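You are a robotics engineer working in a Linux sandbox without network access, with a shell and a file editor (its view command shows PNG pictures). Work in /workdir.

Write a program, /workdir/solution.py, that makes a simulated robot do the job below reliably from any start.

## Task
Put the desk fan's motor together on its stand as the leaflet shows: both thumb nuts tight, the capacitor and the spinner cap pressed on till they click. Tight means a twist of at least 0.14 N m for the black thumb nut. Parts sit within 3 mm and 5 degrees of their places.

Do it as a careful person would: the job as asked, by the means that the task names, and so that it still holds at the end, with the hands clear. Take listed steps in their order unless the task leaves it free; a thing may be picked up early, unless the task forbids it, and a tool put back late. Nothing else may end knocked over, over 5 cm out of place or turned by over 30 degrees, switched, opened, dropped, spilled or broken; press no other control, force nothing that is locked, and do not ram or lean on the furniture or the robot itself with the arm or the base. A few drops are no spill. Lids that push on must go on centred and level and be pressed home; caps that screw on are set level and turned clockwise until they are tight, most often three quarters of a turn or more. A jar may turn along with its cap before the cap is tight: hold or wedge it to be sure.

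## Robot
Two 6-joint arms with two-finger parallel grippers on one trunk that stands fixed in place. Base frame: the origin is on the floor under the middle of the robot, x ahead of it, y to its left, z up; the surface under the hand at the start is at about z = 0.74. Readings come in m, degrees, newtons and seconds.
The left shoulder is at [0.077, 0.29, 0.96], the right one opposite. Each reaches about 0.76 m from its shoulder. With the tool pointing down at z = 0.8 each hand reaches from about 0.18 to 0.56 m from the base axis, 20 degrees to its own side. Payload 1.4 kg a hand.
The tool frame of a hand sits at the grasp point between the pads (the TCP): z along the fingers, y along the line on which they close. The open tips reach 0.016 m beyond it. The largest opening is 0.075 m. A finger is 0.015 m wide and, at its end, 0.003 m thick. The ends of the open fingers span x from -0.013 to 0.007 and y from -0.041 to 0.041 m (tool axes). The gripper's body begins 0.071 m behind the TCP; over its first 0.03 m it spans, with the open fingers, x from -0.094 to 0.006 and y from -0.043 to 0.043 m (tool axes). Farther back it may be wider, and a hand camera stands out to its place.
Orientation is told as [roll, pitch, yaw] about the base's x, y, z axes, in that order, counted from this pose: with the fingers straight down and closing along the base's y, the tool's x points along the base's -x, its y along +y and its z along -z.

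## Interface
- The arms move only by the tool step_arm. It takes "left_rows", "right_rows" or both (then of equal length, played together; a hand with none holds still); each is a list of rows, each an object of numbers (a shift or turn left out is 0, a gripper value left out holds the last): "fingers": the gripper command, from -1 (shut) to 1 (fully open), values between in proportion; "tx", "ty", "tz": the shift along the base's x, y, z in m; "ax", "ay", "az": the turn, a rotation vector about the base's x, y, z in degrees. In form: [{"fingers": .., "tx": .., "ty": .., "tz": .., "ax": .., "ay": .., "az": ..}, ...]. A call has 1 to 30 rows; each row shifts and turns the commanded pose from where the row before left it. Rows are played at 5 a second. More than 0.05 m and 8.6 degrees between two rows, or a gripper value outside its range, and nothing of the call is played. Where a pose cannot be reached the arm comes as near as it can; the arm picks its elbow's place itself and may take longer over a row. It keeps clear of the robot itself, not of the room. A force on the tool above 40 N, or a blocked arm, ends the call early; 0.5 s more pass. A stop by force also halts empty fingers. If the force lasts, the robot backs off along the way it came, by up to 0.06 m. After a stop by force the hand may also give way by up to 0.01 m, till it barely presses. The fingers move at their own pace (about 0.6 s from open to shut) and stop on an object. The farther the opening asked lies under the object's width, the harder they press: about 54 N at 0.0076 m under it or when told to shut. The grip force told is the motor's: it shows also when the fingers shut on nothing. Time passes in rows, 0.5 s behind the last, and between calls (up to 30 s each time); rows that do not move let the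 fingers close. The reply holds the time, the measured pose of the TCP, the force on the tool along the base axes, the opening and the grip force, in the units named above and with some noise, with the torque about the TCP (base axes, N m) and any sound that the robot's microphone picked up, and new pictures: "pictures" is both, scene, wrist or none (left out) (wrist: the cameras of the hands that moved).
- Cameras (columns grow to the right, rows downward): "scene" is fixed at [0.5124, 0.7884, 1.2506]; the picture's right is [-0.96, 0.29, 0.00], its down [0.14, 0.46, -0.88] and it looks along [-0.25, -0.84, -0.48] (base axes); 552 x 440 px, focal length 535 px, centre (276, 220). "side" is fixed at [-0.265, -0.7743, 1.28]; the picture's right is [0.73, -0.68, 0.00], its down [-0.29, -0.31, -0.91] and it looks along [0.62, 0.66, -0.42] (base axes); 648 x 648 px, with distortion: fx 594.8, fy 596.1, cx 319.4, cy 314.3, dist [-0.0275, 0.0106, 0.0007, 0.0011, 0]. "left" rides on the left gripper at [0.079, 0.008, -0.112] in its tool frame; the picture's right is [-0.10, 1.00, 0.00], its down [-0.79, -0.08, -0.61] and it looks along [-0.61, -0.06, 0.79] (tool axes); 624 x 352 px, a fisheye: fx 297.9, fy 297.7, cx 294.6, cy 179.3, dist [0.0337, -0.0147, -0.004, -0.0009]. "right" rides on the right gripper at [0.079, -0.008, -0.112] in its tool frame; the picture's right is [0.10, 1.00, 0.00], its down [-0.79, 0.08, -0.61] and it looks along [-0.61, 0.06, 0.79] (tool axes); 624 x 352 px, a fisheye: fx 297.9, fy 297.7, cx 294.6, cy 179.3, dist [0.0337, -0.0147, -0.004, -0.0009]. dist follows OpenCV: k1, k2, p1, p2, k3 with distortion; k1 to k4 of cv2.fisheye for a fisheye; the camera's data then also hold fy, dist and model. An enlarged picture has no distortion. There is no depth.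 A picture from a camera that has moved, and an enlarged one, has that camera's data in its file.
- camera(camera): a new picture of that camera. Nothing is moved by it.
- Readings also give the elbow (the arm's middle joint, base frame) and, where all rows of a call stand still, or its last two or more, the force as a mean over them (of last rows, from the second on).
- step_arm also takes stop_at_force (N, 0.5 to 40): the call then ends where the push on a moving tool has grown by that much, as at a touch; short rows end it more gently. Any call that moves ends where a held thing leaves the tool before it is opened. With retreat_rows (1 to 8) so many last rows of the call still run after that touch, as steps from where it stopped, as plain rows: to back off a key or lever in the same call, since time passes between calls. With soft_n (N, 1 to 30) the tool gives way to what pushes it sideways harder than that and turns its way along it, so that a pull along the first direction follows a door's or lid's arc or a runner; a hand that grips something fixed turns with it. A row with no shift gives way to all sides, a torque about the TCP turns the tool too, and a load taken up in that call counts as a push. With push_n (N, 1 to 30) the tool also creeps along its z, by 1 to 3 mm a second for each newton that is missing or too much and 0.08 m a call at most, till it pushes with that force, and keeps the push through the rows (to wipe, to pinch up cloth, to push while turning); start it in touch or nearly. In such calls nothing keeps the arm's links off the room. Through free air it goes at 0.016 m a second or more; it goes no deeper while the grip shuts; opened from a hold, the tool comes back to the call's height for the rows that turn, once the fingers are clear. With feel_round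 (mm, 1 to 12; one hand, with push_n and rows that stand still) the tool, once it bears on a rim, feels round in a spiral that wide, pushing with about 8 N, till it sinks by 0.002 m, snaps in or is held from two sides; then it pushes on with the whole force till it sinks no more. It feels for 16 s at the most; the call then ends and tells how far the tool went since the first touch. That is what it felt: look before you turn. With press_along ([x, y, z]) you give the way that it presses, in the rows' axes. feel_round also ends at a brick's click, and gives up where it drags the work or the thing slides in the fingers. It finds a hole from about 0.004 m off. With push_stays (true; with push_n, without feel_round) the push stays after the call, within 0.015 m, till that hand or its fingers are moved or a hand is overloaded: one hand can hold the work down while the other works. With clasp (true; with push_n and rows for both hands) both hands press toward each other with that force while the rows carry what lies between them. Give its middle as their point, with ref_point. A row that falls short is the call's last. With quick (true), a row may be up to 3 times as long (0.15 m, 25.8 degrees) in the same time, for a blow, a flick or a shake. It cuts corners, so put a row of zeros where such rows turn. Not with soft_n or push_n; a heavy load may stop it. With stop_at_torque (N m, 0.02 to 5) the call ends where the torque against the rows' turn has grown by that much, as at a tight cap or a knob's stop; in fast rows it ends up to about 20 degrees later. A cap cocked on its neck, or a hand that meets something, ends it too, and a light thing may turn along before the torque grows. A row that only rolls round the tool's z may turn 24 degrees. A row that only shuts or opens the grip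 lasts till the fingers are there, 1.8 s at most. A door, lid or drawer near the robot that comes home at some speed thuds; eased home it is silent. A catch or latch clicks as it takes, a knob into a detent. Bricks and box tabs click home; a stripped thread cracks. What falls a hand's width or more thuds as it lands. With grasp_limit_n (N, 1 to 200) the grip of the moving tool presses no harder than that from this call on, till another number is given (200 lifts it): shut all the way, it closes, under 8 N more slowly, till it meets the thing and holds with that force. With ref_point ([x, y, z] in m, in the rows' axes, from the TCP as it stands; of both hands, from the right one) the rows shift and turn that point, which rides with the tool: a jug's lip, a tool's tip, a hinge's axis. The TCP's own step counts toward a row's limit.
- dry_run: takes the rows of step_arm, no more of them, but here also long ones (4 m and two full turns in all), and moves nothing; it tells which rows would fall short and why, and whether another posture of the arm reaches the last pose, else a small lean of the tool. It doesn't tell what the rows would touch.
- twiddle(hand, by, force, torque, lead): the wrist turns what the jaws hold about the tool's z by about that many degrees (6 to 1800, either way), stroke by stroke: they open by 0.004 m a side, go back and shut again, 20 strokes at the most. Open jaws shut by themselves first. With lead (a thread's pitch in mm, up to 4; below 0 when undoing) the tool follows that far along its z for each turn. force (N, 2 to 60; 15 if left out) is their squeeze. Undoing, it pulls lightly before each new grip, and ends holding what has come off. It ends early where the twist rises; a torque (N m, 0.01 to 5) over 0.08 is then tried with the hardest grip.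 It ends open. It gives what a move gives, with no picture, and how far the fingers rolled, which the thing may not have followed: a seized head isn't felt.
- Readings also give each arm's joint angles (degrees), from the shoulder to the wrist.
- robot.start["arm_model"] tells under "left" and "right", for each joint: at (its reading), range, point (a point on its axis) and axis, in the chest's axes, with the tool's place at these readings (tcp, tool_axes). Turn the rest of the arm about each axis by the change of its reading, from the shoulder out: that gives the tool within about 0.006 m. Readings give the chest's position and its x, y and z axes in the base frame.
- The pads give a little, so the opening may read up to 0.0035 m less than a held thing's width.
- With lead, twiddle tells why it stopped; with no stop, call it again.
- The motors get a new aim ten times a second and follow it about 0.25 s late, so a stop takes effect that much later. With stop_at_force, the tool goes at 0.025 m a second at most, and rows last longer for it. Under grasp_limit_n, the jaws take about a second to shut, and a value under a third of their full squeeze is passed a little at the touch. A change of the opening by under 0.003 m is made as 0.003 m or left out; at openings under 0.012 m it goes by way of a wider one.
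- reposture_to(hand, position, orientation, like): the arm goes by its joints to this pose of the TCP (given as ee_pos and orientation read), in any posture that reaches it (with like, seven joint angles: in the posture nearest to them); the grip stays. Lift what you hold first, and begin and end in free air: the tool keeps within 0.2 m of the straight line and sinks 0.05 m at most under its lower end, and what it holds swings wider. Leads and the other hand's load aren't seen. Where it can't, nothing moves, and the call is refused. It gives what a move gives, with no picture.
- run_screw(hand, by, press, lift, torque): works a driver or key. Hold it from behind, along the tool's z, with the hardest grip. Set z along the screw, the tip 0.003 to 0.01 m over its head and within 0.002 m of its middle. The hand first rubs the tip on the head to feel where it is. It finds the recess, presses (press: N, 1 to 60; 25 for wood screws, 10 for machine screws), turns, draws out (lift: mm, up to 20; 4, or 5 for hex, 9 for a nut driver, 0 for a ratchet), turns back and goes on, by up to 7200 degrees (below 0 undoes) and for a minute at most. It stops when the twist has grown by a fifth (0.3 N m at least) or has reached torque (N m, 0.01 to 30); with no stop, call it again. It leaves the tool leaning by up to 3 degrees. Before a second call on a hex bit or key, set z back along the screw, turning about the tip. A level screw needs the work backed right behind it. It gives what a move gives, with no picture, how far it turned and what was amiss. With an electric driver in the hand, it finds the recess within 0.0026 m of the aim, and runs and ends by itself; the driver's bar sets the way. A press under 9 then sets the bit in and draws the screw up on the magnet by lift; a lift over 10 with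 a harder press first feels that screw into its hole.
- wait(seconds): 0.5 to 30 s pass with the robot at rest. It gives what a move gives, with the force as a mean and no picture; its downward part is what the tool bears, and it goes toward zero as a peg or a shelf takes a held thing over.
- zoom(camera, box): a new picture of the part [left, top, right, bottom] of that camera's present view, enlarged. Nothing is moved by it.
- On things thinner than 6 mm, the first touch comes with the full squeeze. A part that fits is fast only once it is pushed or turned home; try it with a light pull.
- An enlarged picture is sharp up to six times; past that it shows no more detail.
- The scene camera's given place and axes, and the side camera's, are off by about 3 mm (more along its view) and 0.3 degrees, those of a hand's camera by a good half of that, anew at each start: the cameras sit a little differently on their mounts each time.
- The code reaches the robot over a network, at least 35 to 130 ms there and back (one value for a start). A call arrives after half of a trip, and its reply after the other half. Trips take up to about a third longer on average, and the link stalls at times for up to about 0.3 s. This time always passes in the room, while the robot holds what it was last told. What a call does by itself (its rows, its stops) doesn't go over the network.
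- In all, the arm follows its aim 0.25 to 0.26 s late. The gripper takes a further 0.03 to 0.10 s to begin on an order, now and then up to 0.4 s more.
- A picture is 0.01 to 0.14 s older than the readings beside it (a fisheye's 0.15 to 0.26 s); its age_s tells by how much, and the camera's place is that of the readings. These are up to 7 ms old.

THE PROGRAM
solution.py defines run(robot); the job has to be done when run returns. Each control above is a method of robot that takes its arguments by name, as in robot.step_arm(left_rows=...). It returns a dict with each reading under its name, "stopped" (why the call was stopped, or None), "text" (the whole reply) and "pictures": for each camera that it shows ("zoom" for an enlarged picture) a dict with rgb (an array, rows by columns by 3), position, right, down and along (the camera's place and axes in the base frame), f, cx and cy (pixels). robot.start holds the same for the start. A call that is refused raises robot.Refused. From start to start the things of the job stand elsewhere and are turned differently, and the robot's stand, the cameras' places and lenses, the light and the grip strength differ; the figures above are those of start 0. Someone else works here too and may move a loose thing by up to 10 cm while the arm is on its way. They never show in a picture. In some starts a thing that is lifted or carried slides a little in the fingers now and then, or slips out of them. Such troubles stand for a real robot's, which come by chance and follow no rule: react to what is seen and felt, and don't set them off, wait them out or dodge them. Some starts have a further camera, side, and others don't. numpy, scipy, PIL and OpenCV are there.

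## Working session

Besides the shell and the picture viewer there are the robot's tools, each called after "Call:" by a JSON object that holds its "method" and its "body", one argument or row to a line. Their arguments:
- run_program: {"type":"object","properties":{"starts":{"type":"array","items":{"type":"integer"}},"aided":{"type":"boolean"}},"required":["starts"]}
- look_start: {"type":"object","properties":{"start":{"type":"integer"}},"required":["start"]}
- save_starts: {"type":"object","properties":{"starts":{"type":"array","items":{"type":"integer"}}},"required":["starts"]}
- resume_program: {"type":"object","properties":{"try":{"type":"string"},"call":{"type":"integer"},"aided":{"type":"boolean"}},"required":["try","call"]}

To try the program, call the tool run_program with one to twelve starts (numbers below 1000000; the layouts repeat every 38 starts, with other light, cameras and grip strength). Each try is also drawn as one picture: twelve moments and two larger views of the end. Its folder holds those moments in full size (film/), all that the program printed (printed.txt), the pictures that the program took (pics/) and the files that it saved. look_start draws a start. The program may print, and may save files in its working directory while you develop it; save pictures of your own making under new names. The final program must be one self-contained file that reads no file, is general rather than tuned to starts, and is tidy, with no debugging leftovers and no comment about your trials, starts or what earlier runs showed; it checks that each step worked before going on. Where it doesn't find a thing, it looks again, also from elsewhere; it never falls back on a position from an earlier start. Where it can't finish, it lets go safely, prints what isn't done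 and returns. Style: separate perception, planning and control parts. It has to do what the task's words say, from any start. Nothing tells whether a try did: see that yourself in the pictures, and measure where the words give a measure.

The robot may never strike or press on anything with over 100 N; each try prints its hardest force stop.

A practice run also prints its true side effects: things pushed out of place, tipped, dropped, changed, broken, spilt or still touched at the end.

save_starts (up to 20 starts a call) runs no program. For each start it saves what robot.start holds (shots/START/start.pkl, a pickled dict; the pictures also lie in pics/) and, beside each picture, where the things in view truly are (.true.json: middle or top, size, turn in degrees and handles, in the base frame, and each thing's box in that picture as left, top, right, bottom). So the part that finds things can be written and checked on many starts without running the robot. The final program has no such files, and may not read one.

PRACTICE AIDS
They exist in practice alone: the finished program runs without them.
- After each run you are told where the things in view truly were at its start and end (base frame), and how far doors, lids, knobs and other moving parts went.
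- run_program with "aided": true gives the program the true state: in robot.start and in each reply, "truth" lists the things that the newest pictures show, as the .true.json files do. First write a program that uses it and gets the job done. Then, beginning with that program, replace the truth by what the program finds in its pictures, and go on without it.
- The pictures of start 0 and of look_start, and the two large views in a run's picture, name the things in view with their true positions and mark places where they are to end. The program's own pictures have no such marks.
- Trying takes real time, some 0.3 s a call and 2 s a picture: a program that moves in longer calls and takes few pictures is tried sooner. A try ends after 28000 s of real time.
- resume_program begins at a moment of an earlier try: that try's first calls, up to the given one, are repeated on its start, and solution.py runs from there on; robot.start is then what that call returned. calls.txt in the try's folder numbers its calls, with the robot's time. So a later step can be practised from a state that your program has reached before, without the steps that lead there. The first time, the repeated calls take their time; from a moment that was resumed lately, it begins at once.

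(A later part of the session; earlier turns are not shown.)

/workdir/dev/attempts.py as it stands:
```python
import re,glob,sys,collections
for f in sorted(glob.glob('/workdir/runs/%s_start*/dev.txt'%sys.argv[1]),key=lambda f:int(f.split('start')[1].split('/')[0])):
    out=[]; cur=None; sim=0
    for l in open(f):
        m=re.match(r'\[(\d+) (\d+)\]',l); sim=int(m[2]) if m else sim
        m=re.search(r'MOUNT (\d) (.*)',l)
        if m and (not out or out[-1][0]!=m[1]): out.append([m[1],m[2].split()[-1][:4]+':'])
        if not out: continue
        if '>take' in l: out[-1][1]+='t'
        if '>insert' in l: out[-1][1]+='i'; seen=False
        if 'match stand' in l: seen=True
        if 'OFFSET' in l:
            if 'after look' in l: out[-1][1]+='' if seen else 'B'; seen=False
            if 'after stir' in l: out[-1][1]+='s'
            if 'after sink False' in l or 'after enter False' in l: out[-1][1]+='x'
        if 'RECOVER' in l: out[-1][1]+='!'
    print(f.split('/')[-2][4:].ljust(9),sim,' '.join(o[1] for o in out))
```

```bash
cd /workdir && cp -r src old/src_f && python3 dev/attempts.py 038; for d in runs/038_start*; do echo -n "${d##*_} tighten: "; grep -h "<tighten" $d/dev.txt | awk '{printf "%s ", $4}'; echo -n " press: "; grep -h "after press" $d/dev.txt | sed -E 's/.*OFFSET (.*) after press (True|False).*/\1:\2/' | tr '\n' ' '; echo; done; grep -h "SITS collar" runs/038_start380/dev.txt; grep -h -o "heard[^]]*" runs/038_start*/dev.txt | sort | uniq -c; grep -h "after stir" runs/038_start*/dev.txt | sed -E 's/.*OFFSET (.*) after stir (True|False) \(([^)]*)\).*/\1 \3 \2/' | sort | uniq -c
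```

```text
start380  1273 bush:tis stat:tis roto:ti coll:ttis shel:ti!i!is nut:ti nut:ti capa:ti blad:tis! cap:tiBss
start381  1464 bush:tissxss stat:tiss roto:ti coll:ttis shel:tis nut:tiss nut:ti capa:tiB blad:tis cap:ttti
start382  1143 bush:tissxs stat:tis roto:tis coll:ti shel:t!tis nut:ti nut:ti capa:tti blad:tiss cap:ti
start383  1415 bush:tisssxss stat:tis roto:ti coll:tissssxs shel:tis nut:ti nut:ti capa:tti blad:ti cap:ti!tis
start387  1370 bush:ti stat:tissxss roto:ti coll:ti shel:tissxss nut:ti nut:ti capa:ttti blad:tis cap:ti
start388  1452 bush:tis stat:tiss roto:ti coll:tis shel:tiss nut:ttis nut:tissx capa:ttti blad:tis cap:tti
start389  1368 bush:ti stat:tiss roto:tis coll:tis shel:tissxsssx nut:ti nut:ti capa:ttix blad:tis cap:ti
start391  1263 bush:tis stat:ti roto:ti coll:tis shel:tisss nut:tis nut:ti capa:tti blad:tis cap:ti
start403  1189 bush:tis stat:tis roto:ti coll:ti shel:tis nut:ti nut:tis capa:ttix blad:ti cap:ti
start408  1698 bush:tissxssxs stat:ti roto:ti coll:tti shel:tissxss nut:ti nut:tiss capa:tttixBxBxxBxB blad:ti cap:ti
start409  1370 bush:tis stat:tis roto:ti coll:tti shel:tiss nut:ti nut:ti! capa:tti!iBssxx!iB blad:tis! cap:tiB
start416  1330 bush:tis stat:tis roto:ti coll:t!tis shel:ti nut:tis nut:ti capa:ti blad:tis cap:ti
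start380 tighten: 0.25 0.27  press: capacitor:True spinner cap:True 
start381 tighten: 0.0948 0.24 0.08 0.3  press: capacitor:True spinner cap:True 
start382 tighten: 0.245 0.24  press: capacitor:True spinner cap:True 
start383 tighten: 0.317 0.09 0.26  press: capacitor:True spinner cap:True 
start387 tighten: 0.25 0.0721 0.45  press: capacitor:True spinner cap:True 
start388 tighten: 0.07 0.24 0.0504 0.267  press: capacitor:True spinner cap:True 
start389 tighten: 0.35 0.0676 0.267  press: capacitor:True spinner cap:True 
start391 tighten: 0.3 0.07 0.22  press: capacitor:True spinner cap:True 
start403 tighten: 0.24 0.241  press: capacitor:True spinner cap:True 
start408 tighten: 0.0551 0.33 0.07 0.06 0.24  press: capacitor:False capacitor:False capacitor:False capacitor:False capacitor:True spinner cap:True 
start409 tighten: 0.25 0.25  press: capacitor:True spinner cap:True 
start416 tighten: 0.3 0.09 0.31  press: capacitor:True spinner cap:True 
[143 350] SITS collar False [334.93  54.46 -55.61] tilt 89.8 []
[187 431] SITS collar True [ 0.77  0.15 -0.32] tilt 0.6 []
     24 heard: snap'
      1 bush 0.0015, 4, 0.9 False
      1 bush 0.004, 1, 1.2 False
      6 bush 0.0044, 0, 0.9 False
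      9 bush 0.0044, 0, 0.9 True
      4 bush 0.005, 3, 1.5 False
      2 bush 0.005, 3, 1.5 True
      1 capacitor 0.0044, 0, 0.9 False
      1 capacitor 0.005, 3, 1.5 False
      1 collar 0.0015, 4, 0.9 False
      6 collar 0.0015, 4, 0.9 True
      1 collar 0.004, 1, 1.2 False
      1 collar 0.0044, 0, 0.9 False
      1 collar 0.0044, 0, 0.9 True
      1 collar 0.005, 3, 1.5 True
      1 fan blade 0.0044, 0, 0.9 False
      8 fan blade 0.0044, 0, 0.9 True
      1 fan blade 0.005, 3, 1.5 True
      2 rotor 0.0015, 4, 0.9 True
      5 shell 0.0015, 4, 0.9 False
     15 shell 0.0015, 4, 0.9 True
      4 shell 0.004, 1, 1.2 False
      1 shell 0.004, 1, 1.2 True
      1 spinner cap 0.0044, 0, 0.9 False
      1 spinner cap 0.0044, 0, 0.9 True
      1 spinner cap 0.005, 3, 1.5 True
      1 stator 0.0015, 4, 0.9 False
      6 stator 0.0015, 4, 0.9 True
      1 stator 0.004, 1, 1.2 True
      3 stator 0.0044, 0, 0.9 False
      2 stator 0.0044, 0, 0.9 True
      1 stator 0.005, 3, 1.5 False
      2 stator 0.005, 3, 1.5 True
      3 thumb nut 0.0044, 0, 0.9 False
      4 thumb nut 0.0044, 0, 0.9 True
      1 thumb nut 0.005, 3, 1.5 False
      2 thumb nut 0.005, 3, 1.5 True
```

View /workdir/runs/038_start380/film.png

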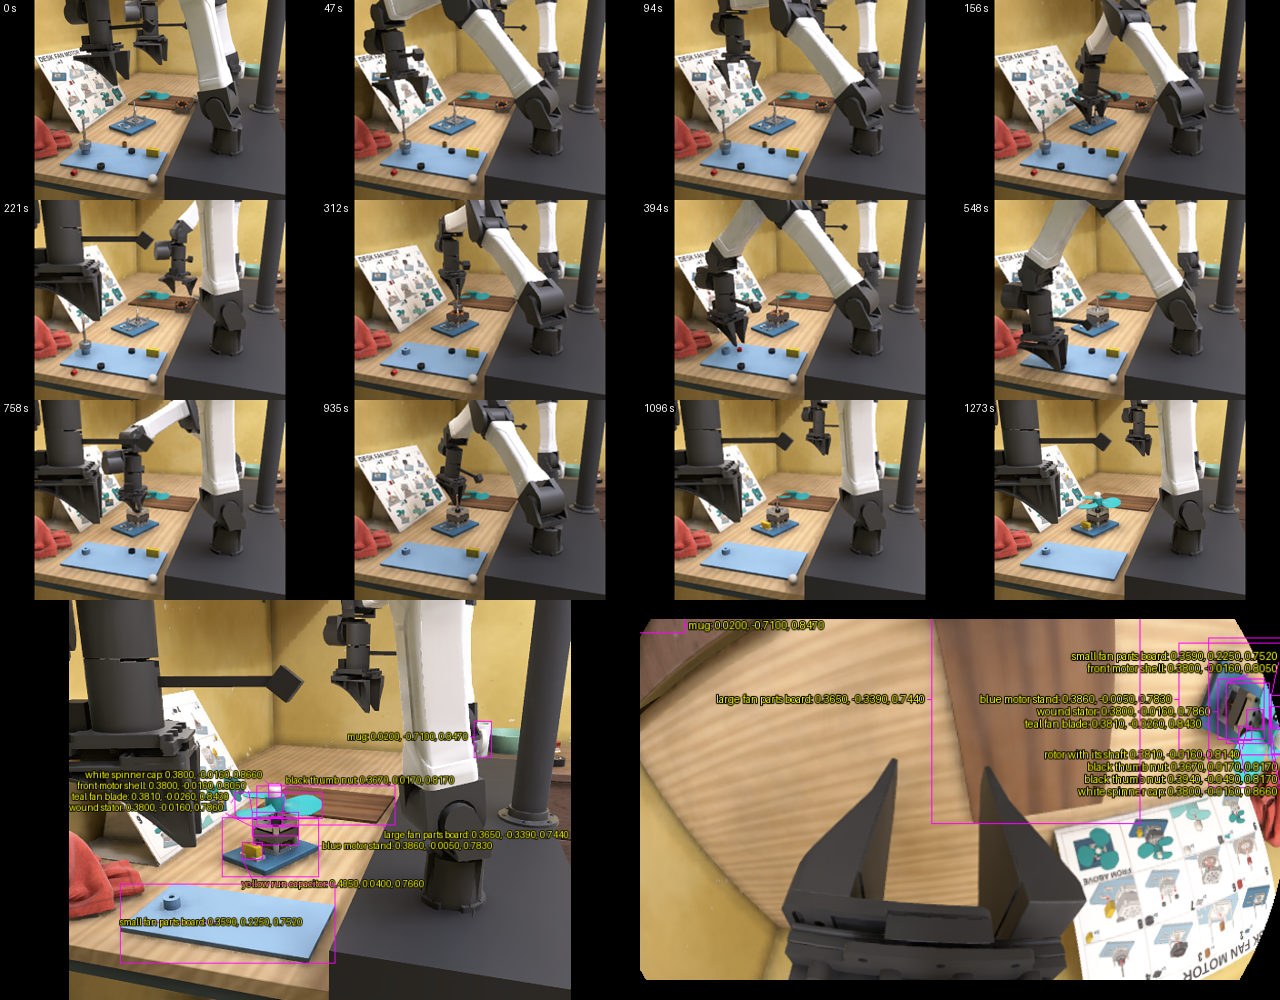

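```bash
cd /workdir && for s in 380 409; do echo == $s; grep -B7 -A1 "RECOVER" runs/038_start$s/dev.txt | grep -v -E "^\[[0-9 ]+\]    step|^--" | sed -E 's/ sd \[.*chi/ chi/' | cut -c1-190; done
```

```text
== 380
[198 465]      glide [ 0.  0. 30.] -> [ 1.66 -0.68 -0.1  -0.13 -0.5   0.02] lag [ 0.08 -0.42 -0.33  0.71  0.11  0.06] 
[198 465] <rise None cpu 0.1
[199 465] match shell score 0.71 share 1.00 inn [ 1.91  0.23 -0.6   0.26 -3.73 -0.05] chi 3 t 2.2
[199 465] >insert right Step
[199 465] >release right 0.062 Goal
[199 465] <release Reach(steep 34 w 62 open 68 at [356.47 -15.47 817.39]) cpu 0.0
[199 465] RECOVER Blocked('no clear way') travel < run < insert < mount < persist
[199 465] >rise 0.015
[200 475]      glide [ 0.  0. 15.] -> [ 1.34 -0.46  0.39 -0.13 -0.51  0.02] lag [ 0.02 -0.29 -0.37  0.64  0.12  0.05] 
[200 475] <rise None cpu 0.1
[200 475] MOUNT 4 shell
[200 475] >insert right Step
[200 475] >release right 0.062 Goal
[200 475] <release Reach(steep 34 w 62 open 68 at [356.47 -15.47 817.39]) cpu 0.1
[200 475] RECOVER Blocked('no clear way') travel < run < insert < mount < persist
[200 475] >rise 0.015
[584 1153] >rise
[585 1155]      glide [ 0.11  0.03 30.  ] -> [ 0.13 -0.33 -1.21  0.03 -0.09 -0.04] lag [ 0.06 -0.59 -0.71  0.52 -0.04 -0.02] 
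[585 1155] <rise None cpu 0.1
[585 1155] >confirm right fan blade
[586 1155] match stand score 0.76 share 0.12 inn [-0.04  0.67  1.28 -0.45  0.63  0.13] chi 5 t 3.3
[587 1155] match stand score 0.78 share 0.12 inn [-0.13  0.64  0.95 -0.35  0.29  0.07] chi 2 t 4.2
[587 1155] RECOVER Setback('the stand is not where it was') watch_stand < confirm < insert < mount < persist
[587 1155] >rise 0.015
== 409
[493 991] RECOVER Blocked('the arm was stopped') _send < play < run_down < run < screw < mount < persist
[551 1092] >insert left Step
[551 1092] >release left 0.036 Goal
[551 1092] <release Reach(steep 6 w 36 open 42 at [430.21 -18.19 782.15]) cpu 0.0
[553 1101] match capacitor score 0.83 share 0.68 inn [ 0.09 -0.05 -0.09  0.15 -0.19  0.07] chi 0 t 0.3
[554 1101] match stand score 0.78 share 0.09 inn [ 0.36  0.42 -1.33 -0.41  0.36 -0.07] chi 20 t 0.5
[555 1101] match stand score 0.78 share 0.10 inn [ 0.19  0.51 -0.55  0.15  0.34  0.1 ] chi 4 t 3.0
[555 1101] RECOVER Setback('the stand is not where it was') watch_stand < look < run < insert < mount < persist
[555 1101] >rise 0.015
[572 1166] OFFSET capacitor after sink False  [-0.54 -2.16  6.66] mouth 7 tilt 0.47 spin -0.27 goal [ 1.91 -0.57]
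[572 1166] OFFSET capacitor after enter False  [-0.54 -2.16  6.66] mouth 7 tilt 0.47 spin -0.27 goal [ 1.91 -0.57]
[573 1168]      glide [ 1.91 -0.57  8.34] -> [-3.01  2.7  -3.82  0.72  0.74 -0.03] lag [ 0.03 -1.04 -0.53 -0.25  0.3   0.27] 0.0
[574 1168] match capacitor score 0.60 share 0.32 inn [-0.24 -1.83 -1.2  -2.53 -0.39  0.17] chi 6 t 1.9
[575 1168] match stand score 0.81 share 0.07 inn [ 1.69 -1.22  0.29 -0.35 -0.49 -0.26] chi 14 t 0.7
[576 1168] match stand score 0.85 share 0.08 inn [ 1.74 -0.79  0.43 -0.16  0.42 -0.23] chi 7 t 3.8
[576 1168] RECOVER Setback('the stand is not where it was') watch_stand < look < run < insert < mount < persist
[576 1168] >rise 0.015
[626 1287] >rise
[627 1288]      glide [-0.24 -0.08 30.  ] -> [ 0.88  0.87  2.77  0.34 -0.4   0.04] lag [ 0.08 -0.37 -0.34  0.36  0.04  0.03] 
[627 1288] <rise None cpu 0.1
[627 1288] >confirm right fan blade
[628 1288] match stand score 0.82 share 0.12 inn [ 0.01 -0.11 -0.14 -0.21  0.52 -0.07] chi 8 t 0.4
[629 1288] match stand score 0.82 share 0.12 inn [-0.17  0.12  0.18 -0.08  0.52 -0.  ] chi 4 t 2.8
[629 1288] RECOVER Setback('the stand is not where it was') watch_stand < confirm < insert < mount < persist
[629 1288] >rise 0.015
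```

```bash
cd /workdir && f(){ awk -v a="MOUNT $2 " -v b="DONE $2 " 'index($0,a){p=1} index($0,b){p=0} p' runs/038_start$1/dev.txt | awk '/>insert/{p=1} p' | grep -E "OFFSET|match|SITS|<release|RECOVER" | grep -v -E "after sink False|before sink|before enter" | sed -E 's/mouth [0-9]+ //; s/ sd \[.*chi/ chi/; s/OFFSET //' | cut -c1-130; }; f 408 7; echo; f 409 7 | head -32; grep -B3 -A12 "RECOVER Blocked('the arm was" runs/038_start409/dev.txt | cut -c1-260 | head -12
```

```text
[865 1455] <release Reach(steep 0 w 36 open 42 at [415.95 -47.43 782.86]) cpu 0.1
[867 1462] match capacitor score 0.87 share 0.92 inn [-0.05  0.01 -0.51  1.1  -0.45 -0.27] chi 2 t 0.3
[868 1462] match stand score 0.87 share 0.12 inn [1.09 0.83 0.45 0.31 0.12 0.35] chi 10 t 0.4
[869 1462] match stand score 0.82 share 0.13 inn [ 1.4   1.33  0.98 -0.03  0.08  0.5 ] chi 4 t 2.5
[869 1462] capacitor after look None  [ 7.34 -3.87 10.27] tilt 1.85 spin -0.74 goal [7.58 3.5 ]
[875 1476] capacitor before press [ 2.42 -3.22  4.86] tilt 0.54 spin -0.25 goal [ 3.73 -0.47]
[883 1486] capacitor after press False  [ 2.34 -4.48  5.38] tilt 0.56 spin -0.56 goal [ 4.57 -1.4 ]
[883 1486] capacitor after enter False  [ 2.34 -4.48  5.38] tilt 0.56 spin -0.56 goal [ 4.57 -1.4 ]
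[885 1487] match capacitor score 0.83 share 0.85 inn [-0.23  0.07 -0.12  0.57  0.51 -0.32] chi 3 t 0.6
[887 1487] match small board score 0.80 share 0.12 inn [ 1.01 -0.78 -0.55  0.07 -0.28  0.15] chi 6 t 0.1
[887 1487] match large board score 0.82 share 0.62 inn [ 0.25  0.65 -2.6   0.13  0.16  0.28] chi 13 t 0.1
[887 1487] capacitor after look None  [ 0.39  2.3  20.08] tilt 0.33 spin 0.13 goal [-1.52  1.99]
[892 1498] capacitor after enter False  [-6.4  -4.26  5.96] tilt 1.19 spin 0.67 goal [-1.38 -6.95]
[894 1499] match capacitor score 0.68 share 0.85 inn [-0.97 -0.43  0.06 -1.22  2.97 -1.07] chi 13 t 1.1
[896 1499] match large board score 0.82 share 0.63 inn [-0.34 -1.75  1.45 -0.23 -0.03  0.04] chi 7 t 0.1
[896 1499] capacitor after look None  [ 1.6  -1.68 15.09] tilt 2.79 spin -0.44 goal [ 1.03 -0.61]
[901 1509] capacitor before press [-6.9   6.15  5.78] tilt 1.69 spin 0.25 goal [-8.42 -1.04]
[909 1520] capacitor after press False  [-7.12  7.03  5.73] tilt 2.64 spin -0.05 goal [-8.71 -0.63]
[909 1520] capacitor after enter False  [-7.12  7.03  5.73] tilt 2.64 spin -0.05 goal [-8.71 -0.63]
[911 1521] match capacitor score 0.84 share 0.92 inn [ 0.86  0.59  0.12  1.63 -2.25  0.54] chi 5 t 0.3
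[912 1521] match stand score 0.84 share 0.16 inn [-1.88 -1.32 -0.48  0.5   0.32 -0.38] chi 24 t 0.4
[912 1521] capacitor after look None  [-0.44  1.5  17.4 ] tilt 2.60 spin 0.81 goal [-0.34  1.56]
[916 1530] capacitor before press [ 5.91 -4.81  5.51] tilt 1.21 spin -0.25 goal [6.95 0.92]
[924 1540] capacitor after press False  [ 6.27 -4.81  5.88] tilt 1.01 spin -0.26 goal [7.31 1.08]
[924 1540] capacitor after enter False  [ 6.27 -4.81  5.88] tilt 1.01 spin -0.26 goal [7.31 1.08]
[926 1541] match capacitor score 0.84 share 0.92 inn [ 0.22  0.22  0.25  0.44 -0.43  0.26] chi 1 t 0.4
[928 1541] match large board score 0.82 share 0.63 inn [ 0.72  0.13 -1.   -0.01 -0.12  0.24] chi 2 t 0.1
[928 1541] capacitor after look None  [ 2.44  2.32 16.61] tilt 0.43 spin 0.21 goal [0.23 3.46]
[933 1552] capacitor before press [-5.45 -3.7   5.58] tilt 1.02 spin 0.57 goal [-1.16 -5.96]
[941 1562] capacitor after press False  [-5.06 -4.14  6.25] tilt 1.33 spin 0.10 goal [-0.44 -5.85]
[941 1562] capacitor after enter False  [-5.06 -4.14  6.25] tilt 1.33 spin 0.10 goal [-0.44 -5.85]
[943 1563] match capacitor score 0.82 share 0.65 inn [ 0.3   0.28 -0.04  0.95 -1.02 -0.05] chi 1 t 0.4
[945 1563] match large board score 0.81 share 0.64 inn [ 0.26 -1.77  1.83 -0.28 -0.13  0.15] chi 15 t 0.2
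[945 1563] capacitor after look None  [ 0.61 -0.81 13.47] tilt 1.29 spin 0.16 goal [1.27 0.48]
[950 1573] capacitor before press [-2.19 -1.6   4.65] tilt 0.72 spin 0.25 goal [-0.62 -2.41]
[953 1577] capacitor after press True  [-1.18 -4.23 -4.  ] tilt 1.21 spin 0.10 goal [ 1.76 -3.37]
[953 1577] capacitor after enter True  [-1.18 -4.23 -4.  ] tilt 1.21 spin 0.10 goal [ 1.76 -3.37]
[957 1580] match stand score 0.89 share 0.16 inn [ 0.32  0.9   0.19  0.39  0.13 -0.04] chi 8 t 0.5
[958 1580] match capacitor score 0.95 share 0.59 inn [ 0.32  0.28  0.64 -0.87 -0.75  0.95] chi 1 t 1.2
[958 1580] SITS capacitor True [-0.27 -0.21  0.37] tilt 1.0 []

[551 1092] <release Reach(steep 6 w 36 open 42 at [430.21 -18.19 782.15]) cpu 0.0
[553 1101] match capacitor score 0.83 share 0.68 inn [ 0.09 -0.05 -0.09  0.15 -0.19  0.07] chi 0 t 0.3
[554 1101] match stand score 0.78 share 0.09 inn [ 0.36  0.42 -1.33 -0.41  0.36 -0.07] chi 20 t 0.5
[555 1101] match stand score 0.78 share 0.10 inn [ 0.19  0.51 -0.55  0.15  0.34  0.1 ] chi 4 t 3.0
[555 1101] RECOVER Setback('the stand is not where it was') watch_stand < look < run < insert < mount < persist
[559 1116] match small board score 0.81 share 0.48 inn [ 1.17 -1.14 -0.53 -0.13 -0.2  -0.12] chi 2 t 0.6
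[562 1127] match small board score 0.83 share 0.71 inn [ 2.43 -0.23  1.17  0.02 -0.07  0.04] chi 5 t 0.7
[562 1127] match large board score 0.76 share 0.61 inn [-0.16  0.11 -1.21  0.01  0.16 -0.06] chi 2 t 0.1
[563 1127] <release Reach(steep 6 w 36 open 42 at [429.76 -17.27 782.23]) cpu 0.1
[566 1147] match capacitor score 0.79 share 0.68 inn [ 0.02 -0.07 -0.11  0.06 -0.1   0.04] chi 0 t 1.3
[568 1147] match large board score 0.79 share 0.22 inn [ 1.13  0.65 -0.29 -0.11  0.31  0.27] chi 2 t 1.0
[568 1147] capacitor after look None  [ 3.21  0.91 21.59] tilt 0.24 spin -0.43 goal [-0.77  3.14]
[570 1153] capacitor before stir [-0.75 -0.7   6.75] tilt 0.07 spin -0.05 goal [ 0.65 -0.75]
[571 1160] capacitor after stir False (0.0044, 0, 0.9) [-1.08  1.6   7.27] tilt 0.14 spin -0.23 goal [-1.61 -0.98]
[571 1160] capacitor before stir [-1.08  1.6   7.27] tilt 0.14 spin -0.23 goal [-1.61 -0.98]
[572 1166] capacitor after stir False (0.005, 3, 1.5) [-0.54 -2.16  6.66] tilt 0.47 spin -0.27 goal [ 1.91 -0.57]
[572 1166] capacitor after enter False  [-0.54 -2.16  6.66] tilt 0.47 spin -0.27 goal [ 1.91 -0.57]
[574 1168] match capacitor score 0.60 share 0.32 inn [-0.24 -1.83 -1.2  -2.53 -0.39  0.17] chi 6 t 1.9
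[575 1168] match stand score 0.81 share 0.07 inn [ 1.69 -1.22  0.29 -0.35 -0.49 -0.26] chi 14 t 0.7
[576 1168] match stand score 0.85 share 0.08 inn [ 1.74 -0.79  0.43 -0.16  0.42 -0.23] chi 7 t 3.8
[576 1168] RECOVER Setback('the stand is not where it was') watch_stand < look < run < insert < mount < persist
[580 1186] match small board score 0.83 share 0.55 inn [-1.33 -0.33 -0.77  0.03  0.07  0.31] chi 2 t 0.7
[581 1186] <release Reach(steep 5 w 36 open 42 at [430.55 -16.88 782.73]) cpu 0.0
[584 1207] match capacitor score 0.79 share 0.69 inn [-0.09  2.8   0.47  8.04  0.66 -0.61] chi 20 t 1.4
[586 1207] match large board score 0.79 share 0.17 inn [-0.5  -0.41  0.15 -0.09  0.13 -0.01] chi 0 t 0.2
[586 1207] capacitor after look None  [-1.57  0.36 21.63] tilt 7.83 spin -0.26 goal [-0.57  2.36]
[592 1219] capacitor before press [-0.59 -0.68  4.36] tilt 0.43 spin 0.02 goal [ 0.63 -0.39]
[595 1223] capacitor after press True  [-1.41 -1.81 -1.48] tilt 0.59 spin -0.02 goal [ 1.64 -1.19]
[595 1223] capacitor after enter True  [-1.41 -1.81 -1.48] tilt 0.59 spin -0.02 goal [ 1.64 -1.19]
[599 1227] match stand score 0.68 share 0.15 inn [ 0.43 -1.81  0.16  0.26  0.22 -0.02] chi 13 t 0.7
[600 1227] match capacitor score 0.93 share 0.24 inn [-0.35  1.59  1.22 -0.73  0.18  0.05] chi 4 t 1.0
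[600 1227] SITS capacitor True [-1.02 -0.35  0.41] tilt 0.8 []
[491 986]    step l 11 {'quick': True} [402.9  75.3 826.1] F [-1.3, 2.0, 0.4] M [-0.05, 0.03, 0.01] g 27.8  
[492 987]    step l 1 {'grasp_limit_n': 15} [402.3  76.  826. ] F [-1.9, 1.6, 0.6] M [-0.06, 0.09, -0.03] g 18.2  
[493 991]    step l 13 {'quick': True} [407.3  63.8 835. ] F [0.0, -0.5, -1.2] M [-0.08, 0.02, -0.01] g 0.3 stopped in row 13 (left hand): the held thing left the tool; the commanded pose is now the measured one ['stopped in row 13 (left hand): the held thing 
[493 991] RECOVER Blocked('the arm was stopped') _send < play < run_down < run < screw < mount < persist
[494 992]    step l 2  [407.5  64.1 834.9] F [-0.1, 0.3, -0.2] M [-0.09, 0.01, -0.01] g 0.3  
[495 993]    step l 1  [407.3  64.2 834.9] F [-0.5, 0.4, 0.6] M [-0.08, -0.01, -0.02] g 28.2  
[495 993] >rise 0.015
[496 994]    step l 5  [406.6  65.9 876.3] F [0.6, -0.3, -1.8] M [-0.07, 0.0, 0.0] g 28.2  
[496 994]      glide [-0.02  0.   45.  ] -> [-0.96  1.51 -3.65  0.67  0.44  0.02] lag [-0.   -0.68 -0.27  0.12 -0.01  0.  ] 
[496 994] <rise None cpu 0.1
[496 994] MOUNT 6 thumb nut
[496 994] >inspect thumb nut
```

```bash
cd /workdir && wc -l src/*.py && cat mk.sh && cat src/00_head.py src/10_solid.py src/15_things.py
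```

```text
   147 src/00_head.py
   156 src/10_solid.py
   152 src/15_things.py
   218 src/20_fit.py
   104 src/25_find.py
   150 src/30_kin.py
   186 src/35_world.py
   261 src/40_eyes.py
   423 src/50_plan.py
   205 src/60_arm.py
   208 src/65_seat.py
   308 src/70_job.py
  2518 total
#!/bin/bash
cd /workdir; rm -f solution.py
for f in src/*.py; do cat $f >> solution.py; printf '\n\n' >> solution.py; done
if [ -n "$1" ]; then cat dev/harness.py dev/$1.py >> solution.py; else truncate -s -2 solution.py; fi
python3 -m py_compile solution.py && rm -rf __pycache__ && wc -l solution.py
"""Puts the desk fan's motor together on its stand, in the order of the leaflet.

The parts of the program, from top to bottom:
  geometry    rotations and rigid poses (4 x 4 matrices, metres)
  shapes      the stand, the parts and the hand as convex solids with round holes
  perception  finds the parts by colour and fits their shapes to the edges in the pictures
  arm model   kinematics, and the error of the readings as learnt from the pictures
  planning    chooses views, grasps and paths that are in reach and clear
  control     moves the arms and takes the pictures
  the job     the steps of the leaflet, each checked before the next
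"""
import functools
import itertools

import cv2
import numpy as np
from scipy.spatial import ConvexHull
from scipy.spatial.transform import Rotation

MM = 0.001
UP = np.array([0.0, 0.0, 1.0])
TABLE = 0.74
BOARD_TOP = TABLE + 8 * MM


# ======================================================================================
# Geometry
# ======================================================================================

def unit(v):
    v = np.asarray(v, float)
    return v / np.maximum(np.linalg.norm(v, axis=-1, keepdims=True), 1e-12)


def turn(vector):
    """Rotation matrix of a rotation vector in radians."""
    return cv2.Rodrigues(np.asarray(vector, float).reshape(3, 1))[0]


def turns(axis, radians):
    """Rotation matrices about one unit axis, for an array of angles."""
    cross = np.cross(np.eye(3), axis)
    radians = np.asarray(radians, float)[..., None, None]
    return np.eye(3) + np.sin(radians) * cross + (1 - np.cos(radians)) * (cross @ cross)


def turn_vector(rotation):
    return Rotation.from_matrix(rotation).as_rotvec()


def about(axis, degrees):
    return turn(unit(axis) * np.radians(degrees))


def yawed(degrees):
    return about(UP, degrees)


def swing(a, b):
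    """The smallest rotation that takes direction a to direction b."""
    a, b = unit(a), unit(b)
    axis = np.cross(a, b)
    if np.linalg.norm(axis) < 1e-9:
        axis = np.cross(a, np.eye(3)[np.argmin(np.abs(a))])
    return about(axis, angle_between(a, b))


def angle_between(a, b):
    return float(np.degrees(np.arccos(np.clip(unit(a) @ unit(b), -1, 1))))


def heading(v):
    return float(np.degrees(np.arctan2(v[1], v[0])))


def wrap(degrees, period=360.0):
    return (degrees + period / 2) % period - period / 2


def distance_to_line(points, a, b):
    """Of points from the stretch between a and b."""
    share = np.clip(np.sum((points - a) * (b - a), -1) / np.sum((b - a) ** 2, -1), 0, 1)
    return np.linalg.norm(points - a - share[..., None] * (b - a), axis=-1)


def pose(position=(0, 0, 0), rotation=None):
    """One pose, or a stack of them."""
    position, rotation = np.asarray(position, float), np.eye(3) if rotation is None else np.asarray(rotation)
    out = np.zeros(np.broadcast_shapes(position.shape[:-1], rotation.shape[:-2]) + (4, 4))
    out[..., :3, :3], out[..., :3, 3], out[..., 3, 3] = rotation, position, 1
    return out


def inverse(T):
    back = np.swapaxes(T[..., :3, :3], -1, -2)
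    return pose(-np.einsum("...ij,...j->...i", back, T[..., :3, 3]), back)


def carry(T, points):
    """Points (or one point) moved by a pose, or by each pose of a stack."""
    points = np.asarray(points, float)
    origin = T[..., None, :3, 3] if points.ndim > 1 else T[..., :3, 3]
    return points @ np.swapaxes(T[..., :3, :3], -1, -2) + origin


def shifted(T, shift):
    return pose(T[..., :3, 3] + shift, T[..., :3, :3])


def raised(T, heights):
    return shifted(T, np.multiply.outer(heights, UP))


def turned_about(T, point, rotation):
    return pose(point, rotation) @ pose(-np.asarray(point)) @ T


def nudged(T, twist):
    """T shifted by twist[:3] and turned about its own origin by twist[3:]."""
    return pose(T[:3, 3] + twist[:3], turn(twist[3:]) @ T[:3, :3])


def twist_between(A, B):
    """The twist with nudged(A, twist) == B."""
    return np.r_[B[:3, 3] - A[:3, 3], turn_vector(B[:3, :3] @ A[:3, :3].T)]


def lever(offset):
    """Turns a twist into that of a point at this offset."""
    return np.block([[np.eye(3), np.cross(offset, np.eye(3))], [np.zeros((3, 3)), np.eye(3)]])


def both(rotation):
    """Rotates both halves of a twist."""
    return np.kron(np.eye(2), rotation)


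def doubt_of(shift, tilt, spin=None, frame=np.eye(3)):
    """Covariance of a twist that is known to within shift (m), tilt and spin (degrees)."""
    angles = np.broadcast_to(tilt, 2).tolist() + [tilt if spin is None else spin]
    return both(frame) @ np.diag(np.r_[np.broadcast_to(shift, 3), np.radians(angles)] ** 2) @ both(frame).T


def tilt_of(T):
    return angle_between(T[:3, 2], UP)


# ======================================================================================
# Shapes
# ======================================================================================

class Solid:
    """A convex body, given by points in mm, with round holes (x, y, radius) along z.

    It keeps points on its edges with the normals of the two faces that meet there. An edge
    shows in a picture where it is sharp or where it lies on the outline. A solid of weight 0
    only hides what is behind it. A sheet has no edges but the line through its points.
    """

    def __init__(self, points, holes=(), weight=1.0, spacing=1.5, sheet=False):
        points = np.asarray(points, float) * MM
        hull = ConvexHull(points)
        self.corners = points[hull.vertices]
        self.planes = hull.equations[np.unique(hull.equations.round(6) + 0.0, axis=0, return_index=True)[1]]
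        self.holes = np.array(holes, float).reshape(-1, 3) * MM
        self.centre = (points.min(0) + points.max(0)) / 2
        self.half = points.max(0) - self.centre
        self.radius = np.linalg.norm(points - self.centre, axis=1).max()
        normals = hull.equations[:, :3]
        lines = []
        for face, (triangle, neighbours) in enumerate(zip(hull.simplices, hull.neighbors)):
            for k, other in enumerate(neighbours):
                if other > face and normals[face] @ normals[other] < 1 - 1e-8:
                    lines.append((points[triangle[k - 1]], points[triangle[k - 2]], normals[face], normals[other]))
        if sheet:
            lines = [(a, b, UP, -UP) for a, b in zip(points, points[1:])]
        for x, y, r in self.holes:
            count = int(np.clip(r / MM * 6, 20, 60))
            for side, z in ((1, points[:, 2].max()), (-1, points[:, 2].min())):
                rim = ring(r * (1 + 3.3 / count ** 2), z, x, y, count)
                for a, b in zip(rim, np.roll(rim, 1, axis=0)):
                    lines.append((a, b, side * UP, unit([x, y, z] - (a + b) / 2)))
        rows = []
        for a, b, first, second in lines:
            length = np.linalg.norm(b - a)
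            count = int(np.ceil(length / (spacing * MM)))
            rows += [np.r_[a + (b - a) * (k + 0.5) / count, (b - a) / length, first, second, weight * length / count]
                     for k in range(count)]
        self.edges = np.array(rows).reshape(-1, 13)

    def blocks(self, points, eye):
        """Whether the body stands between each point and the eye."""
        rays = eye - points
        lengths = np.linalg.norm(rays, axis=1)
        rays = rays / lengths[:, None]
        result = np.zeros(len(points), bool)
        near = np.flatnonzero(np.linalg.norm(np.cross(self.centre - points, rays), axis=1) < self.radius)
        if len(near) == 0:
            return result
        start, rays = points[near], rays[near]
        slope = rays @ self.planes[:, :3].T
        height = start @ self.planes[:, :3].T + self.planes[:, 3] + 0.08 * MM
        reach = -height / np.where(np.abs(slope) < 1e-9, 1e-9, slope)
        enter = np.maximum(np.where(slope < -1e-9, reach, -np.inf).max(1), 0.0)
        leave = np.minimum(np.where(slope >= -1e-9, reach, np.inf).min(1), lengths[near])
        hit = leave > enter
        leave = np.where(hit, leave, enter)
        for x, y, r in self.holes:
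            ends = [np.linalg.norm((start + rays * t[:, None])[:, :2] - (x, y), axis=1) for t in (enter, leave)]
            hit &= np.maximum(*ends) > r + 0.08 * MM
        result[near] = hit
        return result

    def distance(self, points):
        """A lower bound of each point's distance from the body; negative inside."""
        result = (points @ self.planes[:, :3].T + self.planes[:, 3]).max(1)
        for x, y, r in self.holes[self.holes[:, 2] > 10 * MM]:
            result = np.maximum(result, r - np.hypot(points[:, 0] - x, points[:, 1] - y))
        return result


class Shape:
    """A rigid thing made of solids. Its probes are the points that stand for it in tests of clearance."""

    def __init__(self, solids, probe_spacing=3 * MM):
        self.solids = list(solids)
        self.corners = np.vstack([s.corners for s in self.solids])
        self.centre = (self.corners.min(0) + self.corners.max(0)) / 2
        self.radius = np.linalg.norm(self.corners - self.centre, axis=1).max()
        self.hull = self.corners[ConvexHull(self.corners).vertices]
        edges = np.vstack([s.edges for s in self.solids])
        self.probes = edges[np.unique(np.round(edges[:, :3] / probe_spacing), axis=0, return_index=True)[1], :3]
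        edges = edges[edges[:, 12] > 0]
        self.points, self.tangents = edges[:, 0:3], edges[:, 3:6]
        self.first, self.second, self.lengths = edges[:, 6:9], edges[:, 9:12], edges[:, 12]
        self.sharp = np.einsum("ij,ij->i", self.first, self.second) < 0.75

    def blocks(self, points, eye):
        hidden = np.zeros(len(points), bool)
        for solid in self.solids:
            free = np.flatnonzero(~hidden)
            hidden[free] = solid.blocks(points[free], eye)
        return hidden

    def distance(self, points, most):
        """Each point's distance from the shape, as far as it is less than most."""
        result = np.full(len(points), most)
        near = np.flatnonzero(np.linalg.norm(points - self.centre, axis=1) < self.radius + most)
        for solid in self.solids if len(near) else []:
            index = near[np.all(np.abs(points[near] - solid.centre) < solid.half + most, axis=1)]
            result[index] = np.minimum(result[index], solid.distance(points[index]))
        return result

    def edges_seen_from(self, eye):
        """Indices of the edge points that show from the eye (given in the shape's own frame)."""
        rays = eye - self.points
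        first = np.einsum("ij,ij->i", rays, self.first) > 0
        second = np.einsum("ij,ij->i", rays, self.second) > 0
        index = np.flatnonzero((first != second) | (self.sharp & first))
        return index[~self.blocks(self.points[index], eye)]


def lowest(shape, poses):
    return carry(poses, shape.hull)[..., 2].min(-1)


def ring(radius, z, x=0.0, y=0.0, count=36):
    angles = (np.arange(count) + 0.5) * 2 * np.pi / count
    return np.c_[x + radius * np.cos(angles), y + radius * np.sin(angles), np.full(count, z)]


def lathe(profile, x=0.0, y=0.0, bore=0.0, count=36, **options):
    """A round solid from (radius, z) pairs."""
    points = np.vstack([ring(r * (1 + 3.3 / count ** 2), z, x, y, count) for r, z in profile])
    return Solid(points, [(x, y, bore)] if bore else (), **options)


def cylinder(radius, bottom, top, x=0.0, y=0.0, **options):
    return lathe([(radius, bottom), (radius, top)], x, y, **options)


def box(xs, ys, zs, **options):
    return Solid(list(itertools.product(xs, ys, zs)), **options)


def ramp(section, low, high):
    """A solid that only stands in the way, from its (x, z) section and its ends in y."""
    return Solid([(x, y, z) for x, z in section for y in (low, high)], weight=0, spacing=50)


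def slab(half, corner, bottom, top, **options):
    """A square plate with rounded corners."""
    spots = itertools.product((corner - half, half - corner), repeat=2)
    return Solid(np.vstack([ring(corner * 1.008, z, x, y, 24) for x, y in spots for z in (bottom, top)]), **options)


def rounded_box(xs, ys, zs, radius, **options):
    ball = np.vstack([ring(np.cos(a), np.sin(a), count=12) for a in np.radians(np.arange(-75, 76, 30))])
    ball = radius * ball / np.abs(ball).max(0)
    spots = itertools.product(*[(low + radius, high - radius) for low, high in (xs, ys, zs)])
    return Solid(np.vstack([ball + spot for spot in spots]), **options)




def corner_spots(half=25.5):
    return list(itertools.product((half, -half), repeat=2))


def stand_shape():
    """The stand, seen from the motor's axis on the table; x points to the capacitor's clip."""
    solids = [rounded_box((-60, 85), (-55, 55), (2, 14), 2.7), slab(31.05, 4.7, 14, 17.45),
              cylinder(12, 17.45, 24.9, bore=7.9, count=48)]
    solids += [cylinder(5.15, 17.45, 37, x, y) for x, y in corner_spots()]
    tip = [(2.4 * np.cos(a), 84.2 + 2.4 * np.sin(a)) for a in np.radians([0, 20, 40, 60, 80])]
    for s in (1, -1):
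        solids += [lathe([(2.4, 37)] + tip, 25.5 * s, 25.5 * s, count=24),
                   box((29.4 * s, 31.1 * s), (-21, 21), (17.45, 23.5)),
                   box((-21, 21), (29.4 * s, 31.1 * s), (17.45, 23.5)),
                   box((49.4, 71), (19 * s, 21.85 * s), (14, 20.7)),
                   box((49.4, 52.3), (9.1 * s, 19 * s), (14, 20.7)),
                   box((68.1, 71), (9.1 * s, 19 * s), (14, 20.7))]
    return Shape(solids)


def stator_shape():
    holes = [(x, y, 3.1) for x, y in corner_spots()] + [(0, 0, 18.25)]
    return Shape([slab(31, 5.2, 0, 18, holes=holes), cylinder(27, 18, 26, bore=19, weight=0),
                  cylinder(27, -8, 0, bore=19, weight=0)])


def rotor_shape():
    return Shape([lathe([(3, 0), (3.95, 1), (3.95, 16.2)], weight=0.3),
                  lathe([(15.95, 16.2), (17.15, 17.4), (17.15, 33), (15.95, 34.2)], count=48),
                  lathe([(3.98, 34.2), (3.98, 68), (2.97, 69)]), lathe([(2.97, 69), (2.97, 104), (2, 105)])])


def nut_shape():
    solids = [cylinder(9.9, 3, 13.1, bore=2.9, count=48), cylinder(6, 0, 3, bore=2.9)]
    for solid in solids:
        solid.edges[np.linalg.norm(solid.edges[:, :3] - 3 * MM * UP, axis=1) < 3.2 * MM, 12] = 0
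    return Shape(solids)


def cap_shape():
    profile = [(12.1, 0), (12.1, 12.05), (11.35, 16.1), (7.9, 19.85), (3.0, 21.2)]
    return Shape([lathe(profile, count=48), cylinder(3.3, -0.02, 1)])


def shell_shape():
    vents = [(19 * np.cos(a), 19 * np.sin(a), 3.87) for a in np.radians(np.arange(22.5, 360, 45))]
    solids = [slab(31, 5, 13, 16, holes=[(x, y, 3.1) for x, y in corner_spots()] + vents + [(0, 0, 4.3)]),
              cylinder(9, 16, 21, bore=4.3)]
    solids += [cylinder(5.4, 0, 13, x, y, bore=3.1, weight=0.5) for x, y in corner_spots()]
    for s in (1, -1):
        solids += [box((29.2 * s, 31 * s), (-21, 21), (4, 13), weight=0.5),
                   box((-21, 21), (29.2 * s, 31 * s), (4, 13), weight=0.5)]
    return Shape(solids)


def blade_shape():
    rim = np.array([(16.3, 7.4, 14.9), (32, 18.3, 14.9), (42.4, 29.3, 15.1), (49.3, 34.2, 15.2), (57.8, 36.2, 15.4),
                    (69.5, 33.1, 15.3), (86.3, 11.7, 10.8), (84, -19.3, 6.1), (65, -41.1, 2.8), (51.6, -45.4, 2.8),
                    (40.4, -44, 2.6), (32.7, -39.2, 2.5), (25.9, -31.8, 2.5), (13.9, -11.6, 2.6)])
    return Shape([cylinder(18.05, 0, 25.9, bore=3.25, count=48)]
                 + [Solid(rim @ yawed(a).T, weight=0.15, sheet=True) for a in (0, 120, 240)])


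def finger_solids(side, gap):
    """A finger in the tool's frame: its tip, its shank, and its foot with the heel."""
    def section(z, back, inner, front_outer, back_outer):
        corners = [(6.7, inner), (6.7, front_outer), (back, inner), (back, back_outer)]
        return [(x, side * (gap / MM / 2 + y), z) for x, y in corners]

    end = [(x, side * (gap / MM / 2 + y), 16) for x in (-3.3, 5.5) for y in (0.7, 2.0)]
    knee, root = section(-13.2, -31, 0.8, 7.6, 4.1), section(-56, -68, 3, 25.7, 8)
    heel = [(x, side * (gap / MM / 2 + y), z) for x, z in ((-52, -33), (-97, -51)) for y in (3, 12)]
    solids = [Solid(end + section(15, -4.3, 0.5, 2.6, 1.5) + knee, spacing=1.0), Solid(knee + root, spacing=3),
              Solid(root + heel + section(-71, -97, 3, 25.7, 14), weight=0, spacing=6)]
    for solid in solids[:2]:
        solid.edges[np.min(np.abs(solid.edges[:, 2:3] / MM - (-13.2, -56)), axis=1) < 0.01, 12] = 0
    return solids


@functools.lru_cache(maxsize=None)
def hand_of_gap(millimetres):
    body = [box((-97, 9), (-48, 48), (-105, -65.5), weight=0, spacing=10),
            cylinder(33, -143, -105, -44, weight=0, spacing=12, count=12),
            cylinder(92, -275, -143, -44, weight=0, spacing=20, count=12)]
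    fingers = finger_solids(1, millimetres * MM) + finger_solids(-1, millimetres * MM)
    shape = Shape(fingers + body)
    shape.sharp[:] = False
    return shape


def hand_shape(gap):
    """The hand in the tool's frame, without its camera."""
    return hand_of_gap(round(gap / MM * 2) / 2)


PAD = np.array([1, 0, 10]) * MM
CAMERA_BODY = Shape([lathe([(12, -146), (22, -132), (22, -116), (12, -102)], 88, 0, count=8, weight=0, spacing=8),
                     box((-15, 80), (-14, 14), (-135, -112), weight=0, spacing=10)])
ROBOT_SHELF = Shape([box((-100, 150), (-420, 420), (835, 890), weight=0, spacing=10)])

UNKNOWN_TABLE = Shape([ramp([(150, 740), (150, 865), (900, 865), (900, 740)], -700, 500),
                       ramp([(520, 865), (580, 1020), (900, 1020), (900, 865)], -700, 500)], 50 * MM)
LEAFLET = Shape([ramp([(0, 740), (100, 1015), (300, 1015), (300, 740)], -590, -90)], 50 * MM)
CLOTH = Shape([ramp([(170, 740), (178, 775), (265, 860), (450, 860), (450, 740)], -90, 250)], 50 * MM)
SOCKET = Shape([cylinder(12, 0, 17, weight=0, count=12)])


class Kind:
    """A kind of thing. Lengths come in mm.

    fold: how many turns about its z look alike (0: it is round). two_way: it is the same upside down.
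    seats: where it belongs on the stand. mouth: how far over a seat it begins to engage.
    widths: across x, y and, if it may be taken by its ends, z. holds: the heights at which the pads may take it.
    """

    def __init__(self, name, colours, shape, fold, two_way=False, seats=(), mouth=0, widths=(), holds=(), weight=0.1):
        self.name, self.colours, self.shape = name, colours, shape
        self.fold, self.two_way, self.weight = fold, two_way, weight
        self.seats = [pose(np.array(seat) * MM) for seat in seats]
        self.mouth, self.widths, self.holds = mouth * MM, np.array(widths) * MM, np.array(holds) * MM
        self.middle = shape.centre if fold == 1 else shape.centre * UP
        self.flip = pose(2 * self.middle * UP, about((0, 1, 0), 180))
        self.alike = pose(rotation=turns(UP, np.linspace(0, 2 * np.pi, fold or 36, endpoint=False)))
        if two_way:
            self.alike = np.concatenate([self.alike, self.alike @ self.flip])
        self.tumbles = len(widths) == 3
        self.sides = [about((0, 1, 0), 90)] * (self.tumbles or not fold) + [about((1, 0, 0), 90)] * bool(self.tumbles and fold)


STAND = Kind("stand", ["blue"], stand_shape(), 1, widths=(62, 62), holds=(21,), weight=0)
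BUSH = Kind("bush", ["bronze"], Shape([cylinder(7.15, 0, 16.2, bore=4.3, count=48)]), 0, True,
            seats=[(0, 0, 18)], mouth=7, widths=(14, 14, 16), holds=(13, 11, 8))
STATOR = Kind("stator", ["bronze", "black", "grey"], stator_shape(), 4, True,
              seats=[(0, 0, 37)], mouth=49.5, widths=(62, 62), holds=(8, 11), weight=2.3)
ROTOR = Kind("rotor", ["grey", "white"], rotor_shape(), 0,
             seats=[(0, 0, 22)], mouth=25, widths=(8, 8), holds=(56, 62), weight=1.5)
COLLAR = Kind("collar", ["red"], Shape([cylinder(7.06, 0, 11.1, bore=4.35, count=48)]), 0, True,
              seats=[(0, 0, 56.2)], mouth=71, widths=(14, 14, 11), holds=(5.5, 7.5))
SHELL = Kind("shell", ["white", "grey"], shell_shape(), 4,
             seats=[(0, 0, 55)], mouth=59, widths=(62, 62), holds=(8, 11), weight=0.4)
NUT = Kind("thumb nut", ["black"], nut_shape(), 0,
           seats=[(25.5, 25.5, 71), (-25.5, -25.5, 71)], mouth=15.5, widths=(20, 20, 13), holds=(8, 10))
CAPACITOR = Kind("capacitor", ["yellow"], Shape([rounded_box((-7, 7), (-18, 18), (0, 25), 1.6)]), 2,
                 seats=[(60.2, 0, 14)], mouth=7, widths=(14, 36, 25), holds=(16, 12.5))
BLADE = Kind("fan blade", ["teal"], blade_shape(), 3,
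             seats=[(0, 0, 90.5)], mouth=36.5, widths=(36, 36), holds=(20.5, 22), weight=0.3)
CAP = Kind("spinner cap", ["white"], cap_shape(), 0, seats=[(0, 0, 116.5)], mouth=10, widths=(24, 24, 21), holds=(7, 9))
STAND_TOP = Shape(STAND.shape.solids[1:])
SMALL_BOARD = Kind("small board", ["pale blue"], Shape([box((-135, 135), (-70, 70), (0, 8), spacing=3)], 8 * MM), 2)
LARGE_BOARD = Kind("large board", ["dark wood"], Shape([box((-145, 145), (-100, 100), (0, 8), spacing=3)], 8 * MM), 2)
```

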